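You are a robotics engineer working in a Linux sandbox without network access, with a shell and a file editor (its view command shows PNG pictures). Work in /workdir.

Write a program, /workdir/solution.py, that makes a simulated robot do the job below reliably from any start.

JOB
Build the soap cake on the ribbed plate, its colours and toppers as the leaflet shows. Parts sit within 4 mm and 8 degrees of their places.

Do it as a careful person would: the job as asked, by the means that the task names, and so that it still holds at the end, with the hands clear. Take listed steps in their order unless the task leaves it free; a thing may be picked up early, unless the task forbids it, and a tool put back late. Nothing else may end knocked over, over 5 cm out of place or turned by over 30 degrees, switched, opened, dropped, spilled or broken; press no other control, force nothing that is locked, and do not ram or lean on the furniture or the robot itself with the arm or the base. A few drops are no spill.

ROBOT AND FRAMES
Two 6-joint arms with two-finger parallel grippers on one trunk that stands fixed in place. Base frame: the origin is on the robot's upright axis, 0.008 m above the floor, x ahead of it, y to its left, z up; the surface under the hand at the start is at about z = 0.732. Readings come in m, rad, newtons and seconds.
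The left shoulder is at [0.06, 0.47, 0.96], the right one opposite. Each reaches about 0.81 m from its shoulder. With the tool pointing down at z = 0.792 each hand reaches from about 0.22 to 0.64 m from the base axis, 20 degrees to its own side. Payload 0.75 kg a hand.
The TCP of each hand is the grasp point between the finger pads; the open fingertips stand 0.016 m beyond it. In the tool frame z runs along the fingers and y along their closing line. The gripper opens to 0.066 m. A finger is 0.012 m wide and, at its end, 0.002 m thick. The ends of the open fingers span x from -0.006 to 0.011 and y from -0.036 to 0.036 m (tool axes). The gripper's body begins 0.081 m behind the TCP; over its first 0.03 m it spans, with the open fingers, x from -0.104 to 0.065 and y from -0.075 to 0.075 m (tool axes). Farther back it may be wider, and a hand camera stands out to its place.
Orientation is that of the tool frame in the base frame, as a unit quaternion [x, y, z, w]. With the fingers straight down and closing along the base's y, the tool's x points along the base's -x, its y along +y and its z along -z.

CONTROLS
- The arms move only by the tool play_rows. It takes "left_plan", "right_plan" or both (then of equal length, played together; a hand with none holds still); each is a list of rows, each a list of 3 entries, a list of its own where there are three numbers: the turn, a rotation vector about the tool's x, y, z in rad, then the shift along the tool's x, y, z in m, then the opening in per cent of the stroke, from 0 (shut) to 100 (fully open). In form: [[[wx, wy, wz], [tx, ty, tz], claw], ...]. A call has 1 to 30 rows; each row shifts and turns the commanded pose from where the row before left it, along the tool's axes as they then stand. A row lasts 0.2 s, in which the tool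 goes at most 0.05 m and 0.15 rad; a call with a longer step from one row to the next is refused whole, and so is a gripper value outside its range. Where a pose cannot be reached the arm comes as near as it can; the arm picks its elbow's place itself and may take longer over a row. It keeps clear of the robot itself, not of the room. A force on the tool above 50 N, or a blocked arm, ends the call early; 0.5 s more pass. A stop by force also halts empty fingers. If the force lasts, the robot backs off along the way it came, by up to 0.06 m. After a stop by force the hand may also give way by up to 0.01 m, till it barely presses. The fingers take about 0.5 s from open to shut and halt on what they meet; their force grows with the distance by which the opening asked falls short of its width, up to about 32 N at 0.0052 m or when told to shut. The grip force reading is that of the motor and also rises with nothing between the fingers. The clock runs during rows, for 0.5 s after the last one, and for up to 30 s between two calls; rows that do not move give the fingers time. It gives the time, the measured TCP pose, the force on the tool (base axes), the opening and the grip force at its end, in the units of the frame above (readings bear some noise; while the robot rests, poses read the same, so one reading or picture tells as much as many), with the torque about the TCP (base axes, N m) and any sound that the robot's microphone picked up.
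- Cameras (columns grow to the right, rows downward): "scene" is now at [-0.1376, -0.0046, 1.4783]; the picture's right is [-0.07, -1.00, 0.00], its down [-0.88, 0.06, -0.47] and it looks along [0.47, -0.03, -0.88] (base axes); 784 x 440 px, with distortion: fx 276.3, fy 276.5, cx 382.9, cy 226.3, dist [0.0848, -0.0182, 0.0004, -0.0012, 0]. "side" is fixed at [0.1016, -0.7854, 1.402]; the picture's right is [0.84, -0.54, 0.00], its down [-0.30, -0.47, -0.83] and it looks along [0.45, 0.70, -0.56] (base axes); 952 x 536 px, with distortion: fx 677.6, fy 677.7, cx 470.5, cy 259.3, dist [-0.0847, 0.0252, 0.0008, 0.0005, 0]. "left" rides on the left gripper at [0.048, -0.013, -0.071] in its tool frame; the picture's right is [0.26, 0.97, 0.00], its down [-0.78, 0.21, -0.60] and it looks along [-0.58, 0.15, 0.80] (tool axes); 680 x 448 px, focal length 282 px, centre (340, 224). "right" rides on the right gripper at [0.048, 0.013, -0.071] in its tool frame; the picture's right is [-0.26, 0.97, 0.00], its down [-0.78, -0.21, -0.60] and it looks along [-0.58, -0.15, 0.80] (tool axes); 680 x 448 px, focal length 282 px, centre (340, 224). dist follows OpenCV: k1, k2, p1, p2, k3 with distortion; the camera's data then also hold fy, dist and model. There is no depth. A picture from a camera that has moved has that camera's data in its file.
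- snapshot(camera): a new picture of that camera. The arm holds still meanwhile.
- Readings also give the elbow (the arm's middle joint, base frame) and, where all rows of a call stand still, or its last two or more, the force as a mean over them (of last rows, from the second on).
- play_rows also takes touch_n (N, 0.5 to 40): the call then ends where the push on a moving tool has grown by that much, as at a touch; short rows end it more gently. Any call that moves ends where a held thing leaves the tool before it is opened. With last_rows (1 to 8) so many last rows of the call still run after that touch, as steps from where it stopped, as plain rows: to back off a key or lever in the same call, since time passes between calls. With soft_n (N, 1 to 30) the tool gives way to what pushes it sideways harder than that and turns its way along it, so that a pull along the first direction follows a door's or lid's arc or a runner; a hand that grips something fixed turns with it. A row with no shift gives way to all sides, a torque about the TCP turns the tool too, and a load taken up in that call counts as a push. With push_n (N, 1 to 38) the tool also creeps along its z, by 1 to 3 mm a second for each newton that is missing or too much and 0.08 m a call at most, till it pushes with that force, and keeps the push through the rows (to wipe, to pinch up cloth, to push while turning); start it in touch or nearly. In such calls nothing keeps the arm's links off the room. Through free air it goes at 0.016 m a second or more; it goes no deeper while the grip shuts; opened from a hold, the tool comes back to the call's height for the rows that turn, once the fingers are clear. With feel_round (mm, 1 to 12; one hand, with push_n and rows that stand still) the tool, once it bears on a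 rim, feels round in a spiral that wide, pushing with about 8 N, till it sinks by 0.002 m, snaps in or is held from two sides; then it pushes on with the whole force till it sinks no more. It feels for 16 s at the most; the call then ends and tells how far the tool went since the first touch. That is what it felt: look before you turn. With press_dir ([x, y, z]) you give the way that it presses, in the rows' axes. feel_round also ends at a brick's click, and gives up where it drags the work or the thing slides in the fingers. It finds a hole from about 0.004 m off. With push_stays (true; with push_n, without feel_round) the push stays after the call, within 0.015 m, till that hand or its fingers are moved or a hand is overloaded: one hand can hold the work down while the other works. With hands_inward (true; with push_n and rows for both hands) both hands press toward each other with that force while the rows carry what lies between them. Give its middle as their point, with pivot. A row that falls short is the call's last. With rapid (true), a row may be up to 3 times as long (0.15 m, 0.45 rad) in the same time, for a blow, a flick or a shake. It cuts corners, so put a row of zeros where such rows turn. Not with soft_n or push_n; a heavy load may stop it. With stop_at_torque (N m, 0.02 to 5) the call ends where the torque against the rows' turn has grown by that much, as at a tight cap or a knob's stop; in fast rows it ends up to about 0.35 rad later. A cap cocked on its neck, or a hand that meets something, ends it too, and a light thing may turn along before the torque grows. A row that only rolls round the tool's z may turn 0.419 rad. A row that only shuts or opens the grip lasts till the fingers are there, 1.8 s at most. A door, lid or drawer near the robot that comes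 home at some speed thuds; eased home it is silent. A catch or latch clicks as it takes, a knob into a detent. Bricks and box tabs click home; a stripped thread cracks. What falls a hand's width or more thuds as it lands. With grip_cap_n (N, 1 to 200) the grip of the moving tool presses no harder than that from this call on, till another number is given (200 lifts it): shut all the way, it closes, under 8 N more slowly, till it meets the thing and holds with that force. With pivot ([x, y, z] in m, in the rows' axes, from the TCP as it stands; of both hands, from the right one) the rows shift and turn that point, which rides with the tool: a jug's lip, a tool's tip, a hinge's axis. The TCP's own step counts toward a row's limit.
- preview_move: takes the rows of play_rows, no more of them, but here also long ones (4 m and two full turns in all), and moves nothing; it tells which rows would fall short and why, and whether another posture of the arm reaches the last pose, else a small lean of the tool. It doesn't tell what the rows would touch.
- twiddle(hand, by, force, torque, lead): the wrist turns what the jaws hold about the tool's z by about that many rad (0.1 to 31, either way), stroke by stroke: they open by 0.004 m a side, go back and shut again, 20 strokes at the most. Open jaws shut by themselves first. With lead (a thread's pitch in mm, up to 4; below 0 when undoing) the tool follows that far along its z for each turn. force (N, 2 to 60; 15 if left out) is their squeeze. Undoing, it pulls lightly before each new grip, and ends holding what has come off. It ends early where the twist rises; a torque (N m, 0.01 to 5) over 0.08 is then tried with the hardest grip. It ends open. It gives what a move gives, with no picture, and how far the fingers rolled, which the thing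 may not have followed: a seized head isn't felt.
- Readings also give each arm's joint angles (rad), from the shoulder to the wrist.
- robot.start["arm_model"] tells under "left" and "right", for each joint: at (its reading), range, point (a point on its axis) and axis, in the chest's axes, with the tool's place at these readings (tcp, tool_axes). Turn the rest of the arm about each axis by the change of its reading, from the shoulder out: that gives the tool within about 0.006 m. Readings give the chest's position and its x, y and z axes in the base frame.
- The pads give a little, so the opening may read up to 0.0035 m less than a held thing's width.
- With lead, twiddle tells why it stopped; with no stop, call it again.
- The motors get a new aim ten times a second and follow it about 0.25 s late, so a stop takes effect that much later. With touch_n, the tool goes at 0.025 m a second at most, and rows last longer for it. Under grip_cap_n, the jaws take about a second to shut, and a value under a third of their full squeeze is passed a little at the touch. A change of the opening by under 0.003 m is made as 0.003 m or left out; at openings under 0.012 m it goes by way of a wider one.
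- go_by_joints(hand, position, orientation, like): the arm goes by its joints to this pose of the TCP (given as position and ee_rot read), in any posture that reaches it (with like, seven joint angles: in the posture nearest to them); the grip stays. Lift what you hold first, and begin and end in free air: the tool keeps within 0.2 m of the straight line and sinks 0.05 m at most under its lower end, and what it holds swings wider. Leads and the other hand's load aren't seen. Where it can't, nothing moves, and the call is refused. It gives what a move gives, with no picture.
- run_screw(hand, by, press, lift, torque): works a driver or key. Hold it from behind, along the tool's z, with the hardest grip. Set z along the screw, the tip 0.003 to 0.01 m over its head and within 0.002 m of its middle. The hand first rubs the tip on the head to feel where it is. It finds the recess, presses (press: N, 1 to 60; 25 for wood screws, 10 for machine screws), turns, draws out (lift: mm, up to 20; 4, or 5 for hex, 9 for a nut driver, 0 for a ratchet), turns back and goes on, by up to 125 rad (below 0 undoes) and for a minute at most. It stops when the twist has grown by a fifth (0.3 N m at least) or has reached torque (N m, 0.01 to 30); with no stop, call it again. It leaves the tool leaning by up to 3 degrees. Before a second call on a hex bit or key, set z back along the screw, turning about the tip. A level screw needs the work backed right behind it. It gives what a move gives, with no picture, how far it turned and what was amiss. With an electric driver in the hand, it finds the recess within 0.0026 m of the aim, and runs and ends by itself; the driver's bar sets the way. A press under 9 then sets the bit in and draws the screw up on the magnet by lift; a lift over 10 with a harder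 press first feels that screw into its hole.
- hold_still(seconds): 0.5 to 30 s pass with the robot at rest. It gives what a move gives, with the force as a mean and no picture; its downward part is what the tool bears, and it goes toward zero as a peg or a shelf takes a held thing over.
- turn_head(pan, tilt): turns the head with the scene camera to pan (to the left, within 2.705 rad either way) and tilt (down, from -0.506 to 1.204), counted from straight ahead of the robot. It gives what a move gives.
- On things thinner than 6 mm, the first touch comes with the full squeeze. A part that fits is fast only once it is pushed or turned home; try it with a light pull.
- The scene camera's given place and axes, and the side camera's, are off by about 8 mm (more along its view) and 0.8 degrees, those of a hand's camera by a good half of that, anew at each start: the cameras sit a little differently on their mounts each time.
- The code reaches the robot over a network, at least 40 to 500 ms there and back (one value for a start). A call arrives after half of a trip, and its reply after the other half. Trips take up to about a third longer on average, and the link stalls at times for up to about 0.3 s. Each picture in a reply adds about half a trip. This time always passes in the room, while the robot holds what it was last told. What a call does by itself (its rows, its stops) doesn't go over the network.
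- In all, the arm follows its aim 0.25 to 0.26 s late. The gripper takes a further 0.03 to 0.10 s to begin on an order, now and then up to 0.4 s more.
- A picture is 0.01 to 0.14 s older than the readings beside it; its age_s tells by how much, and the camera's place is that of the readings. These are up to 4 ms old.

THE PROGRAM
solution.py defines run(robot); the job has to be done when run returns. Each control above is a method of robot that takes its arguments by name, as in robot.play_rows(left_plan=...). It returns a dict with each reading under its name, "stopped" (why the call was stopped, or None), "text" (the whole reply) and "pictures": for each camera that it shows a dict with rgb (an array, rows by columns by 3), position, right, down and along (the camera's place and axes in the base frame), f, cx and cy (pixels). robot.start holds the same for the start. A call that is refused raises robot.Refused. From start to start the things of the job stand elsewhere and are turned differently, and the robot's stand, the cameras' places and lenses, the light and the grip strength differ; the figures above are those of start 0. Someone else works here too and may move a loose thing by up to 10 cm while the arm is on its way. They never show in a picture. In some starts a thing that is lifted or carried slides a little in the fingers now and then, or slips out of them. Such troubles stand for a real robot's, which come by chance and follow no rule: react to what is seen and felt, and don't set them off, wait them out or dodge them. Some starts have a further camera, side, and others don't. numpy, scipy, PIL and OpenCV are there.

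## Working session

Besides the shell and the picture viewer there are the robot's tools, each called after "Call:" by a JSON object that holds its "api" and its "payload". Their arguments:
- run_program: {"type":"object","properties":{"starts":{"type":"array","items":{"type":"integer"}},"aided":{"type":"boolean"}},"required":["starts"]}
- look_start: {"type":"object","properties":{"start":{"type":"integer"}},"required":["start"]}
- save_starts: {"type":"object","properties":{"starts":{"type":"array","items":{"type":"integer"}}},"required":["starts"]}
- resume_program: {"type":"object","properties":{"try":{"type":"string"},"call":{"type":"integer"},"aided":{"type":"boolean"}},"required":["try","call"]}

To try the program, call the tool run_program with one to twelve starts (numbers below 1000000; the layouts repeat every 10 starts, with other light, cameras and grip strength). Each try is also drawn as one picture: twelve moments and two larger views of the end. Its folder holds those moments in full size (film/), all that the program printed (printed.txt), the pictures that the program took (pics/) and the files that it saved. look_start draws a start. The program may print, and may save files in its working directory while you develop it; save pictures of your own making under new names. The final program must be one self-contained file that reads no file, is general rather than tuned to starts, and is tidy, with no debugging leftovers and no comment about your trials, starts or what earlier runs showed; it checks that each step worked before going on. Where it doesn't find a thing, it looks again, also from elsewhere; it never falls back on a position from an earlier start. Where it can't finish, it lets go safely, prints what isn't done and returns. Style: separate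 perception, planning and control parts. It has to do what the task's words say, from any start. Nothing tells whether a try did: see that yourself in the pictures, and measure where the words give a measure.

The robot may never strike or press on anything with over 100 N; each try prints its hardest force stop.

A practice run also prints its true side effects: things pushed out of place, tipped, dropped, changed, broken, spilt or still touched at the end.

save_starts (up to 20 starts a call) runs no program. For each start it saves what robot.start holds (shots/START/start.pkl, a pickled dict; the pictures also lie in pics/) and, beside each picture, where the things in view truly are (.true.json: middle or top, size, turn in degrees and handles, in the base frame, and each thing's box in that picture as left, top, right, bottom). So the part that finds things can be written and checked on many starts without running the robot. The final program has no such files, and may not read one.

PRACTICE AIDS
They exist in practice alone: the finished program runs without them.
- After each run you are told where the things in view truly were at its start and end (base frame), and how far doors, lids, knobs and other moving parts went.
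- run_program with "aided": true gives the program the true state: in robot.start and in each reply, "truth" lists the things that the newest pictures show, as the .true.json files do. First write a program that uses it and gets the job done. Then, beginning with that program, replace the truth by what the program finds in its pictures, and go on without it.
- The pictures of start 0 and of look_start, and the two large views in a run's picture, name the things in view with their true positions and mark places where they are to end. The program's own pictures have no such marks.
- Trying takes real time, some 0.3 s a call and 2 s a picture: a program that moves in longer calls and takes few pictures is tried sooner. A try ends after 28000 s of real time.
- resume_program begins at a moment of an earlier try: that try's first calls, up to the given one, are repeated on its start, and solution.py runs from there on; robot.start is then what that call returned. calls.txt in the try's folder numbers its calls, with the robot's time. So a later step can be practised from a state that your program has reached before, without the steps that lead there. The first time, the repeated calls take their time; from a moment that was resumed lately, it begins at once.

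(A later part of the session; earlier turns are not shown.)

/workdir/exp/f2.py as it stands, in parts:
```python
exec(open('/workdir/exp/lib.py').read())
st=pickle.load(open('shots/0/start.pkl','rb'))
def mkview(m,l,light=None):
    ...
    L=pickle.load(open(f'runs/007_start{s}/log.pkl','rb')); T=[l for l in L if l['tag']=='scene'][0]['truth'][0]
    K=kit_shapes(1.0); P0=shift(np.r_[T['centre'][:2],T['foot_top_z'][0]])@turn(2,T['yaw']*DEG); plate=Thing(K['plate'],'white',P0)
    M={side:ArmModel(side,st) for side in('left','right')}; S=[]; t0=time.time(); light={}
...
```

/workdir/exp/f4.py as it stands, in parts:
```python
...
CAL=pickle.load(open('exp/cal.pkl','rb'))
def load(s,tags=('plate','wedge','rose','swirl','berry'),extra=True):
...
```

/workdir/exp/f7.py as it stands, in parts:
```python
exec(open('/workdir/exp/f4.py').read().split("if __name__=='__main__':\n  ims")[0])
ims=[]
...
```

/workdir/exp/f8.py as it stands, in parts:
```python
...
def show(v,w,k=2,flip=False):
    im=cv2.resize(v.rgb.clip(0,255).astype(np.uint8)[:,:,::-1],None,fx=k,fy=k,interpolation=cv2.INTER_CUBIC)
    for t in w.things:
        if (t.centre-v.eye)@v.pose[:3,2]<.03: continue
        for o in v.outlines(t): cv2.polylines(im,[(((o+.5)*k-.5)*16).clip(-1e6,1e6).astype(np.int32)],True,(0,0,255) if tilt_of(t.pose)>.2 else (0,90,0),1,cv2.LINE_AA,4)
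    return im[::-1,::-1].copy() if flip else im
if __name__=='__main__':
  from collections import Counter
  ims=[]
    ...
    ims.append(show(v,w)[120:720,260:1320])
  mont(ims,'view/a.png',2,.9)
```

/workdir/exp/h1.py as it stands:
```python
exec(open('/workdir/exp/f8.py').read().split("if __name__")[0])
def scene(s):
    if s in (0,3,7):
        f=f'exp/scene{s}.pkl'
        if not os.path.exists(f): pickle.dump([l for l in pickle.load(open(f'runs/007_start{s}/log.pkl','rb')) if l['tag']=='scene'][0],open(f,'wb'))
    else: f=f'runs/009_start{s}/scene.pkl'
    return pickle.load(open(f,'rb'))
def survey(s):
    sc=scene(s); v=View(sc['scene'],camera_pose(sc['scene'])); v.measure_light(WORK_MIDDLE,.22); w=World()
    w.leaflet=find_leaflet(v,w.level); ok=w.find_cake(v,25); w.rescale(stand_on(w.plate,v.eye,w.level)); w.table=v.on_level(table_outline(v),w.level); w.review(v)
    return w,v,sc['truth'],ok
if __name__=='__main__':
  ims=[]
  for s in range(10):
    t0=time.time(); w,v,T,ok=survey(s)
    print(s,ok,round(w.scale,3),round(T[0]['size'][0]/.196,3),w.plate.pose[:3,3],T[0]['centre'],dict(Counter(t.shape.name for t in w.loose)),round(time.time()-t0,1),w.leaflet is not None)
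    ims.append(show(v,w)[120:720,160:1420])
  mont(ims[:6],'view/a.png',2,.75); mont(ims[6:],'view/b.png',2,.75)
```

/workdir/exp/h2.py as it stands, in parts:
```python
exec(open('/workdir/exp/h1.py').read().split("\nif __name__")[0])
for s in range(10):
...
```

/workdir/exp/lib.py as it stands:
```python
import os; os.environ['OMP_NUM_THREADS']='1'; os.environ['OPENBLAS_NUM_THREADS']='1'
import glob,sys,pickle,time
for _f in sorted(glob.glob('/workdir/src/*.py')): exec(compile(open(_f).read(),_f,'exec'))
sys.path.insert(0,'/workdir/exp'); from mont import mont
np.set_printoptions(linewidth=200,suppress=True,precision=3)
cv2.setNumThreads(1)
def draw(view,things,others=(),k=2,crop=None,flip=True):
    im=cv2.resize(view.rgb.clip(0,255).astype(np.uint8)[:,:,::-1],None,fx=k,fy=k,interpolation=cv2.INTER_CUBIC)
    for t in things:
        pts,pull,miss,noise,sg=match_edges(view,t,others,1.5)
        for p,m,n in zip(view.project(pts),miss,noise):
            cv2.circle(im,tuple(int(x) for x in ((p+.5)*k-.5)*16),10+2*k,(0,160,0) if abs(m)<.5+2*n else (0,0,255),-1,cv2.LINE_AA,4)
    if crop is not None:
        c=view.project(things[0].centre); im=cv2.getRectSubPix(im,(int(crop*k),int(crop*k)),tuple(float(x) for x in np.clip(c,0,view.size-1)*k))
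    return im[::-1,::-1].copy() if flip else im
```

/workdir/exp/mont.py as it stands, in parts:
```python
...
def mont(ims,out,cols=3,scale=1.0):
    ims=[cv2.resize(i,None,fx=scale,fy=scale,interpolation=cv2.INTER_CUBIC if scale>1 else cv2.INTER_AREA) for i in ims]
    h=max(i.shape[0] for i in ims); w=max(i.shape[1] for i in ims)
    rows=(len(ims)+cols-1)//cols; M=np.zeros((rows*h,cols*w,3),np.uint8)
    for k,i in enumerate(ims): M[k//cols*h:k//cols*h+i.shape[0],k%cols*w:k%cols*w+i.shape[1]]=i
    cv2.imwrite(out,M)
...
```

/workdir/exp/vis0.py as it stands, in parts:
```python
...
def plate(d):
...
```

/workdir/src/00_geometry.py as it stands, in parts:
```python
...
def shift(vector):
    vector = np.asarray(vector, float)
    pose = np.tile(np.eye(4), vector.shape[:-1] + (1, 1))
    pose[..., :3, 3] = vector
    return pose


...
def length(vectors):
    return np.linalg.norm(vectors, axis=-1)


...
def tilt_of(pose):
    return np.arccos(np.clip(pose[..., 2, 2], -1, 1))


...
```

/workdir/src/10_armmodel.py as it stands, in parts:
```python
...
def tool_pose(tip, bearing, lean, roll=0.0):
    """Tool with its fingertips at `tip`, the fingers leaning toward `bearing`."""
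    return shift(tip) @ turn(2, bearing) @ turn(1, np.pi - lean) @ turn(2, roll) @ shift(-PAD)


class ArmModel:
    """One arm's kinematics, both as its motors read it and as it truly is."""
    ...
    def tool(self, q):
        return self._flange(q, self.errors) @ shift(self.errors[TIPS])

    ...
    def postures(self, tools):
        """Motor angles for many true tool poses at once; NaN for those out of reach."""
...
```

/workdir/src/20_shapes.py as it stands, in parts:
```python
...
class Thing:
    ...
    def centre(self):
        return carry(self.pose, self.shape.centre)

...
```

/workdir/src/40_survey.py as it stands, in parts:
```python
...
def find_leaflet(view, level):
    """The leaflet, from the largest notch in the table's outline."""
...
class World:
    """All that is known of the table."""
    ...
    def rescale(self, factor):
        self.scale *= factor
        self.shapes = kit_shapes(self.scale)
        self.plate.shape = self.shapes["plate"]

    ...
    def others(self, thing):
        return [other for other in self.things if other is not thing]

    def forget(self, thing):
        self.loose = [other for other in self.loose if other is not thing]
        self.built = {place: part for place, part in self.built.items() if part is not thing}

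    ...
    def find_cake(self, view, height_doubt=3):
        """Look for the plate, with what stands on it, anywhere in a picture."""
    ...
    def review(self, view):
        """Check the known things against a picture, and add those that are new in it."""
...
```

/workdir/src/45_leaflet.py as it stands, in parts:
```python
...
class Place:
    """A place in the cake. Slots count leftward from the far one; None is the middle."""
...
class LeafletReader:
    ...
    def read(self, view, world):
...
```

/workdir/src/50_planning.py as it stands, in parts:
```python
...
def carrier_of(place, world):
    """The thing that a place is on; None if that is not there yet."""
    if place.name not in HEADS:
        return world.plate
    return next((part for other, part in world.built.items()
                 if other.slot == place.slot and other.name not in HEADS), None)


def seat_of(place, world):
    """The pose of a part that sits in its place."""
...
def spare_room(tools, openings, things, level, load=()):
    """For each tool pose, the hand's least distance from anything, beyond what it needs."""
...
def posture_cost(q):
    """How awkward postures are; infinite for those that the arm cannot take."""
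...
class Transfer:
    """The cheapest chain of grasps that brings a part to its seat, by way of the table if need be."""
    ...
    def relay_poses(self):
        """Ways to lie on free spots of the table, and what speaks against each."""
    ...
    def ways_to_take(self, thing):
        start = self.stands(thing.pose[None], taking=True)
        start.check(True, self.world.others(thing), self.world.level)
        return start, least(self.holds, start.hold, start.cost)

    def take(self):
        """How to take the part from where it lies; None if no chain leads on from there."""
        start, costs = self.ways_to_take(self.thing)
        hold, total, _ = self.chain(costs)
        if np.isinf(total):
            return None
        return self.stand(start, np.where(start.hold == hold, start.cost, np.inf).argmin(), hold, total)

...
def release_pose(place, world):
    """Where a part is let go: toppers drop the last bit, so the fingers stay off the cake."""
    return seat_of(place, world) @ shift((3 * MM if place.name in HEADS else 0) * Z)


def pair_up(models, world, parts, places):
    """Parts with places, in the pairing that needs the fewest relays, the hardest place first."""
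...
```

```bash
cd /workdir && cat > exp/h3.py <<'E'
exec(open('/workdir/exp/f4.py').read().split("\nif __name__")[0])
exec(open('/workdir/exp/f8.py').read().split("\nif __name__")[0].split('\n',1)[1])
s=int(sys.argv[1]); V,K,plate,T,sv=load(s)
w=World(); w.rescale(CAL[s]['scale']); w.plate.pose=plate.pose; w.level=plate.pose[2,3]
w.leaflet=find_leaflet(sv,w.level); P=w.plate.pose; w.find_cake(sv,25); d=P@inv(w.plate.pose); d=shift(P[:3,3]-w.plate.pose[:3,3]); sv.pose=d@sv.pose; w.plate.pose=P
w.leaflet=find_leaflet(sv,w.level); w.review(sv)
def desc(t): return '%s %s %s t%d'%(t.colour,t.shape.name,((t.centre-[0,0,w.level])*1e3).round(),tilt_of(t.pose)/DEG)
print(len(V),dict(Counter(t.shape.name for t in w.loose))); ims=[]; tt=[]
for i,v in enumerate(V):
    old={t:replace(t) for t in w.loose}; t0=time.time(); w.review(v); tt.append(time.time()-t0)
    gone=[old[t] for t in old if t not in w.loose]; new=[t for t in w.loose if t not in old]
    for g in list(gone):
        for n in list(new):
            if g.kind==n.kind and length(g.centre-n.centre)<.015 and abs(tilt_of(g.pose)-tilt_of(n.pose))<.3 and g in gone: gone.remove(g); new.remove(n)
    if gone or new: print(i,v.tag,'-',[desc(t) for t in gone],'+',[desc(t)+' d%.2f'%t.seen_from for t in new]); im=show(v,w,1,True); cv2.putText(im,str(i),(5,25),0,.8,(0,0,255),2); ims.append(im)
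print(dict(Counter(t.shape.name for t in w.loose)),np.mean(tt),np.max(tt))
mont(ims[:12],'view/a.png',3,.9)
E
python3 exp/h3.py 3
```

```text
44 {'rack of 5': 1, 'rack of 4': 1, 'wedge': 8, 'rose': 1, 'core': 1, 'berry': 4, 'swirl': 4}
23 plate - ['white swirl [ 642. -278.   18.] t0'] + ['white swirl [ 645. -284.   12.] t60 d0.32']
{'rack of 5': 1, 'rack of 4': 1, 'wedge': 8, 'rose': 1, 'berry': 4, 'swirl': 4, 'core': 1} 0.20310455018823798 0.6547768115997314
```

```bash
cd /workdir && cat > exp/h4.py <<'E'
exec(open('/workdir/exp/h1.py').read().split("\nif __name__")[0])
st=pickle.load(open('shots/0/start.pkl','rb'))
M=[ArmModel(s,st) for s in('left','right')]
col=['yellow','green','pink','purple']*2
STEPS=[[Place(c,'wedge',k) for k in range(8) if col[k]==c] for c in('pink','purple','yellow','green')]+[[Place('brown','core',None)],[Place('white','swirl',k) for k in(0,2,4,6)],[Place('red','berry',k) for k in(1,3,5,7)],[Place('pink','rose',None)]]
def sd(s): return '%s f%s/%d l%d c%.1f tilt%d'%(s.side[0],s.grasp.family[0],s.grasp.family[2],s.grasp.lean,s.cost,180-tilt_of(s.tool)/DEG)
if __name__=='__main__':
 for s in map(int,sys.argv[1:]):
    w,v,T,ok=survey(s); d=shift(np.r_[T[0]['centre'][:2],T[0]['foot_top_z'][0]]-w.plate.pose[:3,3])
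    for t in w.things: t.pose=d@t.pose
    w.level=w.plate.pose[2,3]; n=0; t0=time.time()
    for step in STEPS:
        while True:
            places=[p for p in step if p not in w.built and carrier_of(p,w)]; parts=[t for t in w.loose if t.kind==step[0].kind]
            if not places or not parts: break
            part,place=pair_up(M,w,parts,places)[0]; line=f'{s} {place.name}{place.slot} t{tilt_of(part.pose)/DEG:.0f} {part.centre[:2].round(2)}: '; hard=False
            for k in range(5):
                tr=Transfer(M,w,part,release_pose(place,w),[]); a=tr.take()
                if a is None: line+='NO WAY'; hard=True; break
                ih=inv(a.tool)@part.pose; b,fin=tr.put(a.side,ih); line+=sd(a)+' -> '+(sd(b) if b else 'None')+'; '; n+=1; hard|=a.cost>12
                if fin or not b: break
                part.pose=b.tool@ih
                if tilt_of(part.pose)>.01 or 1:
                    P=tr.relay_poses[0]; part.pose=P[np.argmin(np.abs((P-part.pose)[:,:,(0 if part.shape.period else 2):]*[1,1,1,10][(0 if part.shape.period else 2):]).sum((1,2)))]
            if hard: print(line)
            w.forget(part); part.pose=seat_of(place,w); w.built[place]=part
    print(s,'picks',n,'built',len(w.built),round(time.time()-t0))
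E
python3 exp/h4.py 0 1 2 3 4 5 6 7 8 9
```

```text
0 picks 17 built 14 2
1 picks 16 built 16 1
2 wedge0 t0 [0.55 0.48]: NO WAY
2 swirl6 t0 [ 0.8  -0.45]: NO WAY
2 roseNone t0 [0.68 0.05]: NO WAY
2 picks 15 built 18 2
3 picks 19 built 18 2
4 wedge1 t0 [0.56 0.12]: NO WAY
4 roseNone t0 [0.78 0.26]: NO WAY
4 picks 19 built 18 3
5 swirl6 t0 [0.73 0.2 ]: NO WAY
5 picks 18 built 18 2
6 picks 22 built 17 3
7 swirl4 t0 [ 0.74 -0.31]: NO WAY
7 picks 18 built 18 3
8 picks 20 built 18 3
9 wedge6 t0 [ 0.78 -0.31]: r f2/0 l50 c13.8 tilt50 -> r f2/0 l50 c10.5 tilt50; r f0/0 l0 c0.1 tilt0 -> r f0/0 l0 c0.1 tilt0; 
9 picks 19 built 18 3
```

```bash
cd /workdir && python3 - <<'E'
s=open('exp/h4.py').read()
s=s.replace("line+='NO WAY';","S,c=tr.ways_to_take(part); line+='NO WAY start %d %.1f room %.1f goal %d %.1f'%(len(S.cost),c.min(),spare_room(S.tool,S.opening,w.others(part),w.level).max(initial=-1)*1e3,len(tr.goal.cost),tr.finish.min());")
open('exp/h4.py','w').write(s)
E
python3 exp/h4.py 2 4 5 7
```

```text
2 wedge0 t0 [0.55 0.48]: NO WAY start 84 0.0 room 24.0 goal 15 inf
2 swirl6 t0 [ 0.8  -0.45]: NO WAY start 0 inf room -1000.0 goal 111 1.0
2 roseNone t0 [0.68 0.05]: NO WAY start 0 inf room -1000.0 goal 102 0.2
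2 picks 15 built 18 2
4 wedge1 t0 [0.56 0.12]: NO WAY start 71 0.0 room 24.0 goal 16 inf
4 roseNone t0 [0.78 0.26]: NO WAY start 0 inf room -1000.0 goal 155 0.3
4 picks 19 built 18 3
5 swirl6 t0 [0.73 0.2 ]: NO WAY start 0 inf room -1000.0 goal 152 1.1
5 picks 18 built 18 2
7 swirl4 t0 [ 0.74 -0.31]: NO WAY start 3 inf room -4.1 goal 307 1.0
7 picks 18 built 18 3
```

```bash
cd /workdir && cat > exp/h2.py <<'E'
exec(open('/workdir/exp/h4.py').read().split("\nif __name__")[0])
m=M[1]
for r in (.70,.72,.74,.75,.76,.77):
  print(r,end=': ')
  for lean in (35,40,45,50,55):
    t=tool_pose(np.array([.06+r,-.47,.76]),0,lean*DEG)[None]; q=m.postures(t); print(lean,q[0,[1,2,4]].round(2),posture_cost(q).round(1),(spare_room(t,.04,[],.745)*1e3).round(),end=' | ')
  print()
import json
R=[]
for s in range(10):
    w,v,T,ok=survey(s)
    E=np.array([t['centre'] for t in T[1:]]); 
    # register
    A=np.array([min((o.centre for o in w.loose if o.shape.name in t['name']),key=lambda c:length(c-t['centre'])) for t in T[1:]]); k=length(A-E)<.06
    H=np.linalg.lstsq(np.c_[A[k,:2],np.ones(k.sum())],E[k,:2],rcond=None)[0]
    out=[]
    for o in w.loose:
        p=np.r_[o.centre[:2],1]@H; r=min(length(p-m.shoulder[:2]) for m in M)
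        if r>.68: out.append('%s %s %.3f'%(o.shape.name,p.round(3),r))
    print(s,T[0]['centre'],[round(length(np.array(T[0]['centre'][:2])-m.shoulder[:2]),3) for m in M],out)
E
python3 exp/h2.py
```

```text
0.7: 35 [1.12 0.78 0.63] [0.] [12.] | 40 [1.07 0.93 0.44] [0.3] [11.] | 45 [1.04 1.05 0.27] [inf] [11.] | 50 [1.02 1.13 0.11] [inf] [8.] | 55 [1.02 1.2  0.04] [inf] [-1.] | 
0.72: 35 [1.27 0.48 0.78] [inf] [12.] | 40 [1.17 0.72 0.55] [inf] [11.] | 45 [1.12 0.87 0.37] [0.8] [11.] | 50 [1.09 0.98 0.2 ] [inf] [8.] | 55 [1.08 1.06 0.04] [inf] [-1.] | 
0.74: 35 [nan nan nan] [inf] [12.] | 40 [1.38 0.29 0.77] [inf] [11.] | 45 [1.24 0.62 0.49] [inf] [11.] | 50 [1.19 0.78 0.3 ] [inf] [8.] | 55 [1.16 0.88 0.13] [inf] [-1.] | 
0.75: 35 [nan nan nan] [inf] [12.] | 40 [nan nan nan] [inf] [11.] | 45 [1.34 0.42 0.6 ] [inf] [11.] | 50 [1.25 0.65 0.37] [inf] [8.] | 55 [1.21 0.78 0.19] [inf] [-1.] | 
0.76: 35 [nan nan nan] [inf] [12.] | 40 [nan nan nan] [inf] [11.] | 45 [nan nan nan] [inf] [11.] | 50 [1.34 0.47 0.46] [inf] [8.] | 55 [1.28 0.65 0.26] [inf] [-1.] | 
0.77: 35 [nan nan nan] [inf] [12.] | 40 [nan nan nan] [inf] [11.] | 45 [nan nan nan] [inf] [11.] | 50 [nan nan nan] [inf] [8.] | 55 [1.36 0.47 0.35] [inf] [-1.] | 
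0 [0.512, -0.065, 0.739] [np.float64(0.7), np.float64(0.607)] []
1 [0.518, -0.013, 0.749] [np.float64(0.666), np.float64(0.647)] ['swirl [0.698 0.182] 0.700']
2 [0.512, -0.019, 0.753] [np.float64(0.666), np.float64(0.639)] ['rose [0.671 0.046] 0.744', 'swirl [ 0.788 -0.44 ] 0.729']
3 [0.49, -0.091, 0.749] [np.float64(0.707), np.float64(0.573)] ['core [ 0.644 -0.119] 0.682']
4 [0.503, -0.104, 0.742] [np.float64(0.725), np.float64(0.575)] ['rose [0.761 0.258] 0.732', 'wedge [ 0.748 -0.42 ] 0.689']
5 [0.498, -0.034, 0.746] [np.float64(0.668), np.float64(0.618)] ['swirl [ 0.766 -0.426] 0.707', 'swirl [0.724 0.209] 0.713']
6 [0.53, 0.179, 0.751] [np.float64(0.553), np.float64(0.801)] ['core [ 0.621 -0.008] 0.727', 'berry [ 0.64  -0.098] 0.689']
7 [0.438, 0.024, 0.74] [np.float64(0.585), np.float64(0.622)] ['wedge [ 0.667 -0.107] 0.707', 'wedge [0.61 0.02] 0.711', 'swirl [ 0.741 -0.305] 0.701']
8 [0.517, 0.042, 0.749] [np.float64(0.626), np.float64(0.686)] ['rose [0.751 0.424] 0.692']
9 [0.489, -0.014, 0.754] [np.float64(0.647), np.float64(0.626)] ['wedge [ 0.775 -0.307] 0.734', 'swirl [ 0.706 -0.256] 0.680', 'swirl [0.623 0.067] 0.692']
```

```bash
cd /workdir && df -h . | tail -1; du -sh runs/*; ls runs/009_start1 runs/009_start1/pics; ls runs/007_start3/pics | head -8; python3 - <<'E'
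import pickle
st=pickle.load(open('shots/0/start.pkl','rb')); print(st.keys()); print(st['arm_model']['left']['range'],st['arm_model']['right']['range'])
import json,glob
for s in (2,12,22,3002):
    for fn in sorted(glob.glob(f'shots/{s}/pics/*scene*.true.json')):
        d=json.load(open(fn)); print(s,[ (t['name'],t.get('centre')) for t in (d if isinstance(d,list) else d['things'])][:2])
E
head -5 runs/007_start3/calls.txt | cut -c1-200
```

```text
/dev/vda        252G  2.2G   79G   3% /
2.0M	runs/003_start6
5.8M	runs/004_start0
38M	runs/005_start0
104M	runs/006_start0
149M	runs/007_start0
76M	runs/007_start3
72M	runs/007_start7
16M	runs/008_start0
7.0M	runs/009_start1
6.7M	runs/009_start2
6.9M	runs/009_start4
6.8M	runs/009_start5
6.5M	runs/009_start6
6.6M	runs/009_start8
6.5M	runs/009_start9
runs/009_start1:
calls.txt
film
film.png
pics
printed.txt
scene.pkl
solution.py

runs/009_start1/pics:
000_left.json
000_left.png
000_right.json
000_right.png
000_scene.json
000_scene.png
000_side.json
000_side.png
012_scene.json
012_scene.png
000_left.json
000_left.png
000_right.json
000_right.png
000_scene.json
000_scene.png
000_side.json
000_side.png
dict_keys(['stopped', 'text', 'clock', 'left_position', 'left_ee_rot', 'left_force', 'left_torque', 'left_grip_width', 'left_grasp_force', 'left_joint angles', 'left_elbow', 'right_position', 'right_ee_rot', 'right_force', 'right_torque', 'right_grip_width', 'right_grasp_force', 'right_joint angles', 'right_elbow', 'chest position', 'chest axes', 'head pan, tilt', 'pictures', 'arm_model'])
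[[-3.05433, 3.05433], [-1.81514, 1.22173], [0.0, 0.0], [0.03491, 3.10669], [-3.05433, 3.05433], [-1.8326, 2.19911], [-3.05433, 3.05433]] [[-3.05433, 3.05433], [-1.81514, 1.22173], [0.0, 0.0], [0.03491, 3.10669], [-3.05433, 3.05433], [-1.8326, 2.19911], [-3.05433, 3.05433]]
2 [('ribbed cake plate', [0.512, -0.019, 0.753]), ('pink soap wedge', [0.575, -0.179, 0.768])]
12 [('ribbed cake plate', [0.512, -0.019, 0.753]), ('pink soap wedge', [0.575, -0.179, 0.768])]
22 [('ribbed cake plate', [0.512, -0.018, 0.753]), ('pink soap wedge', [0.575, -0.179, 0.768])]
3002 [('ribbed cake plate', [0.512, -0.019, 0.753]), ('pink soap wedge', [0.575, -0.179, 0.768])]
1 0.9 s go_by_joints
2 2.0 s go_by_joints
3 8.9 s play_rows
4 15.7 s play_rows
5 18.0 s play_rows
```

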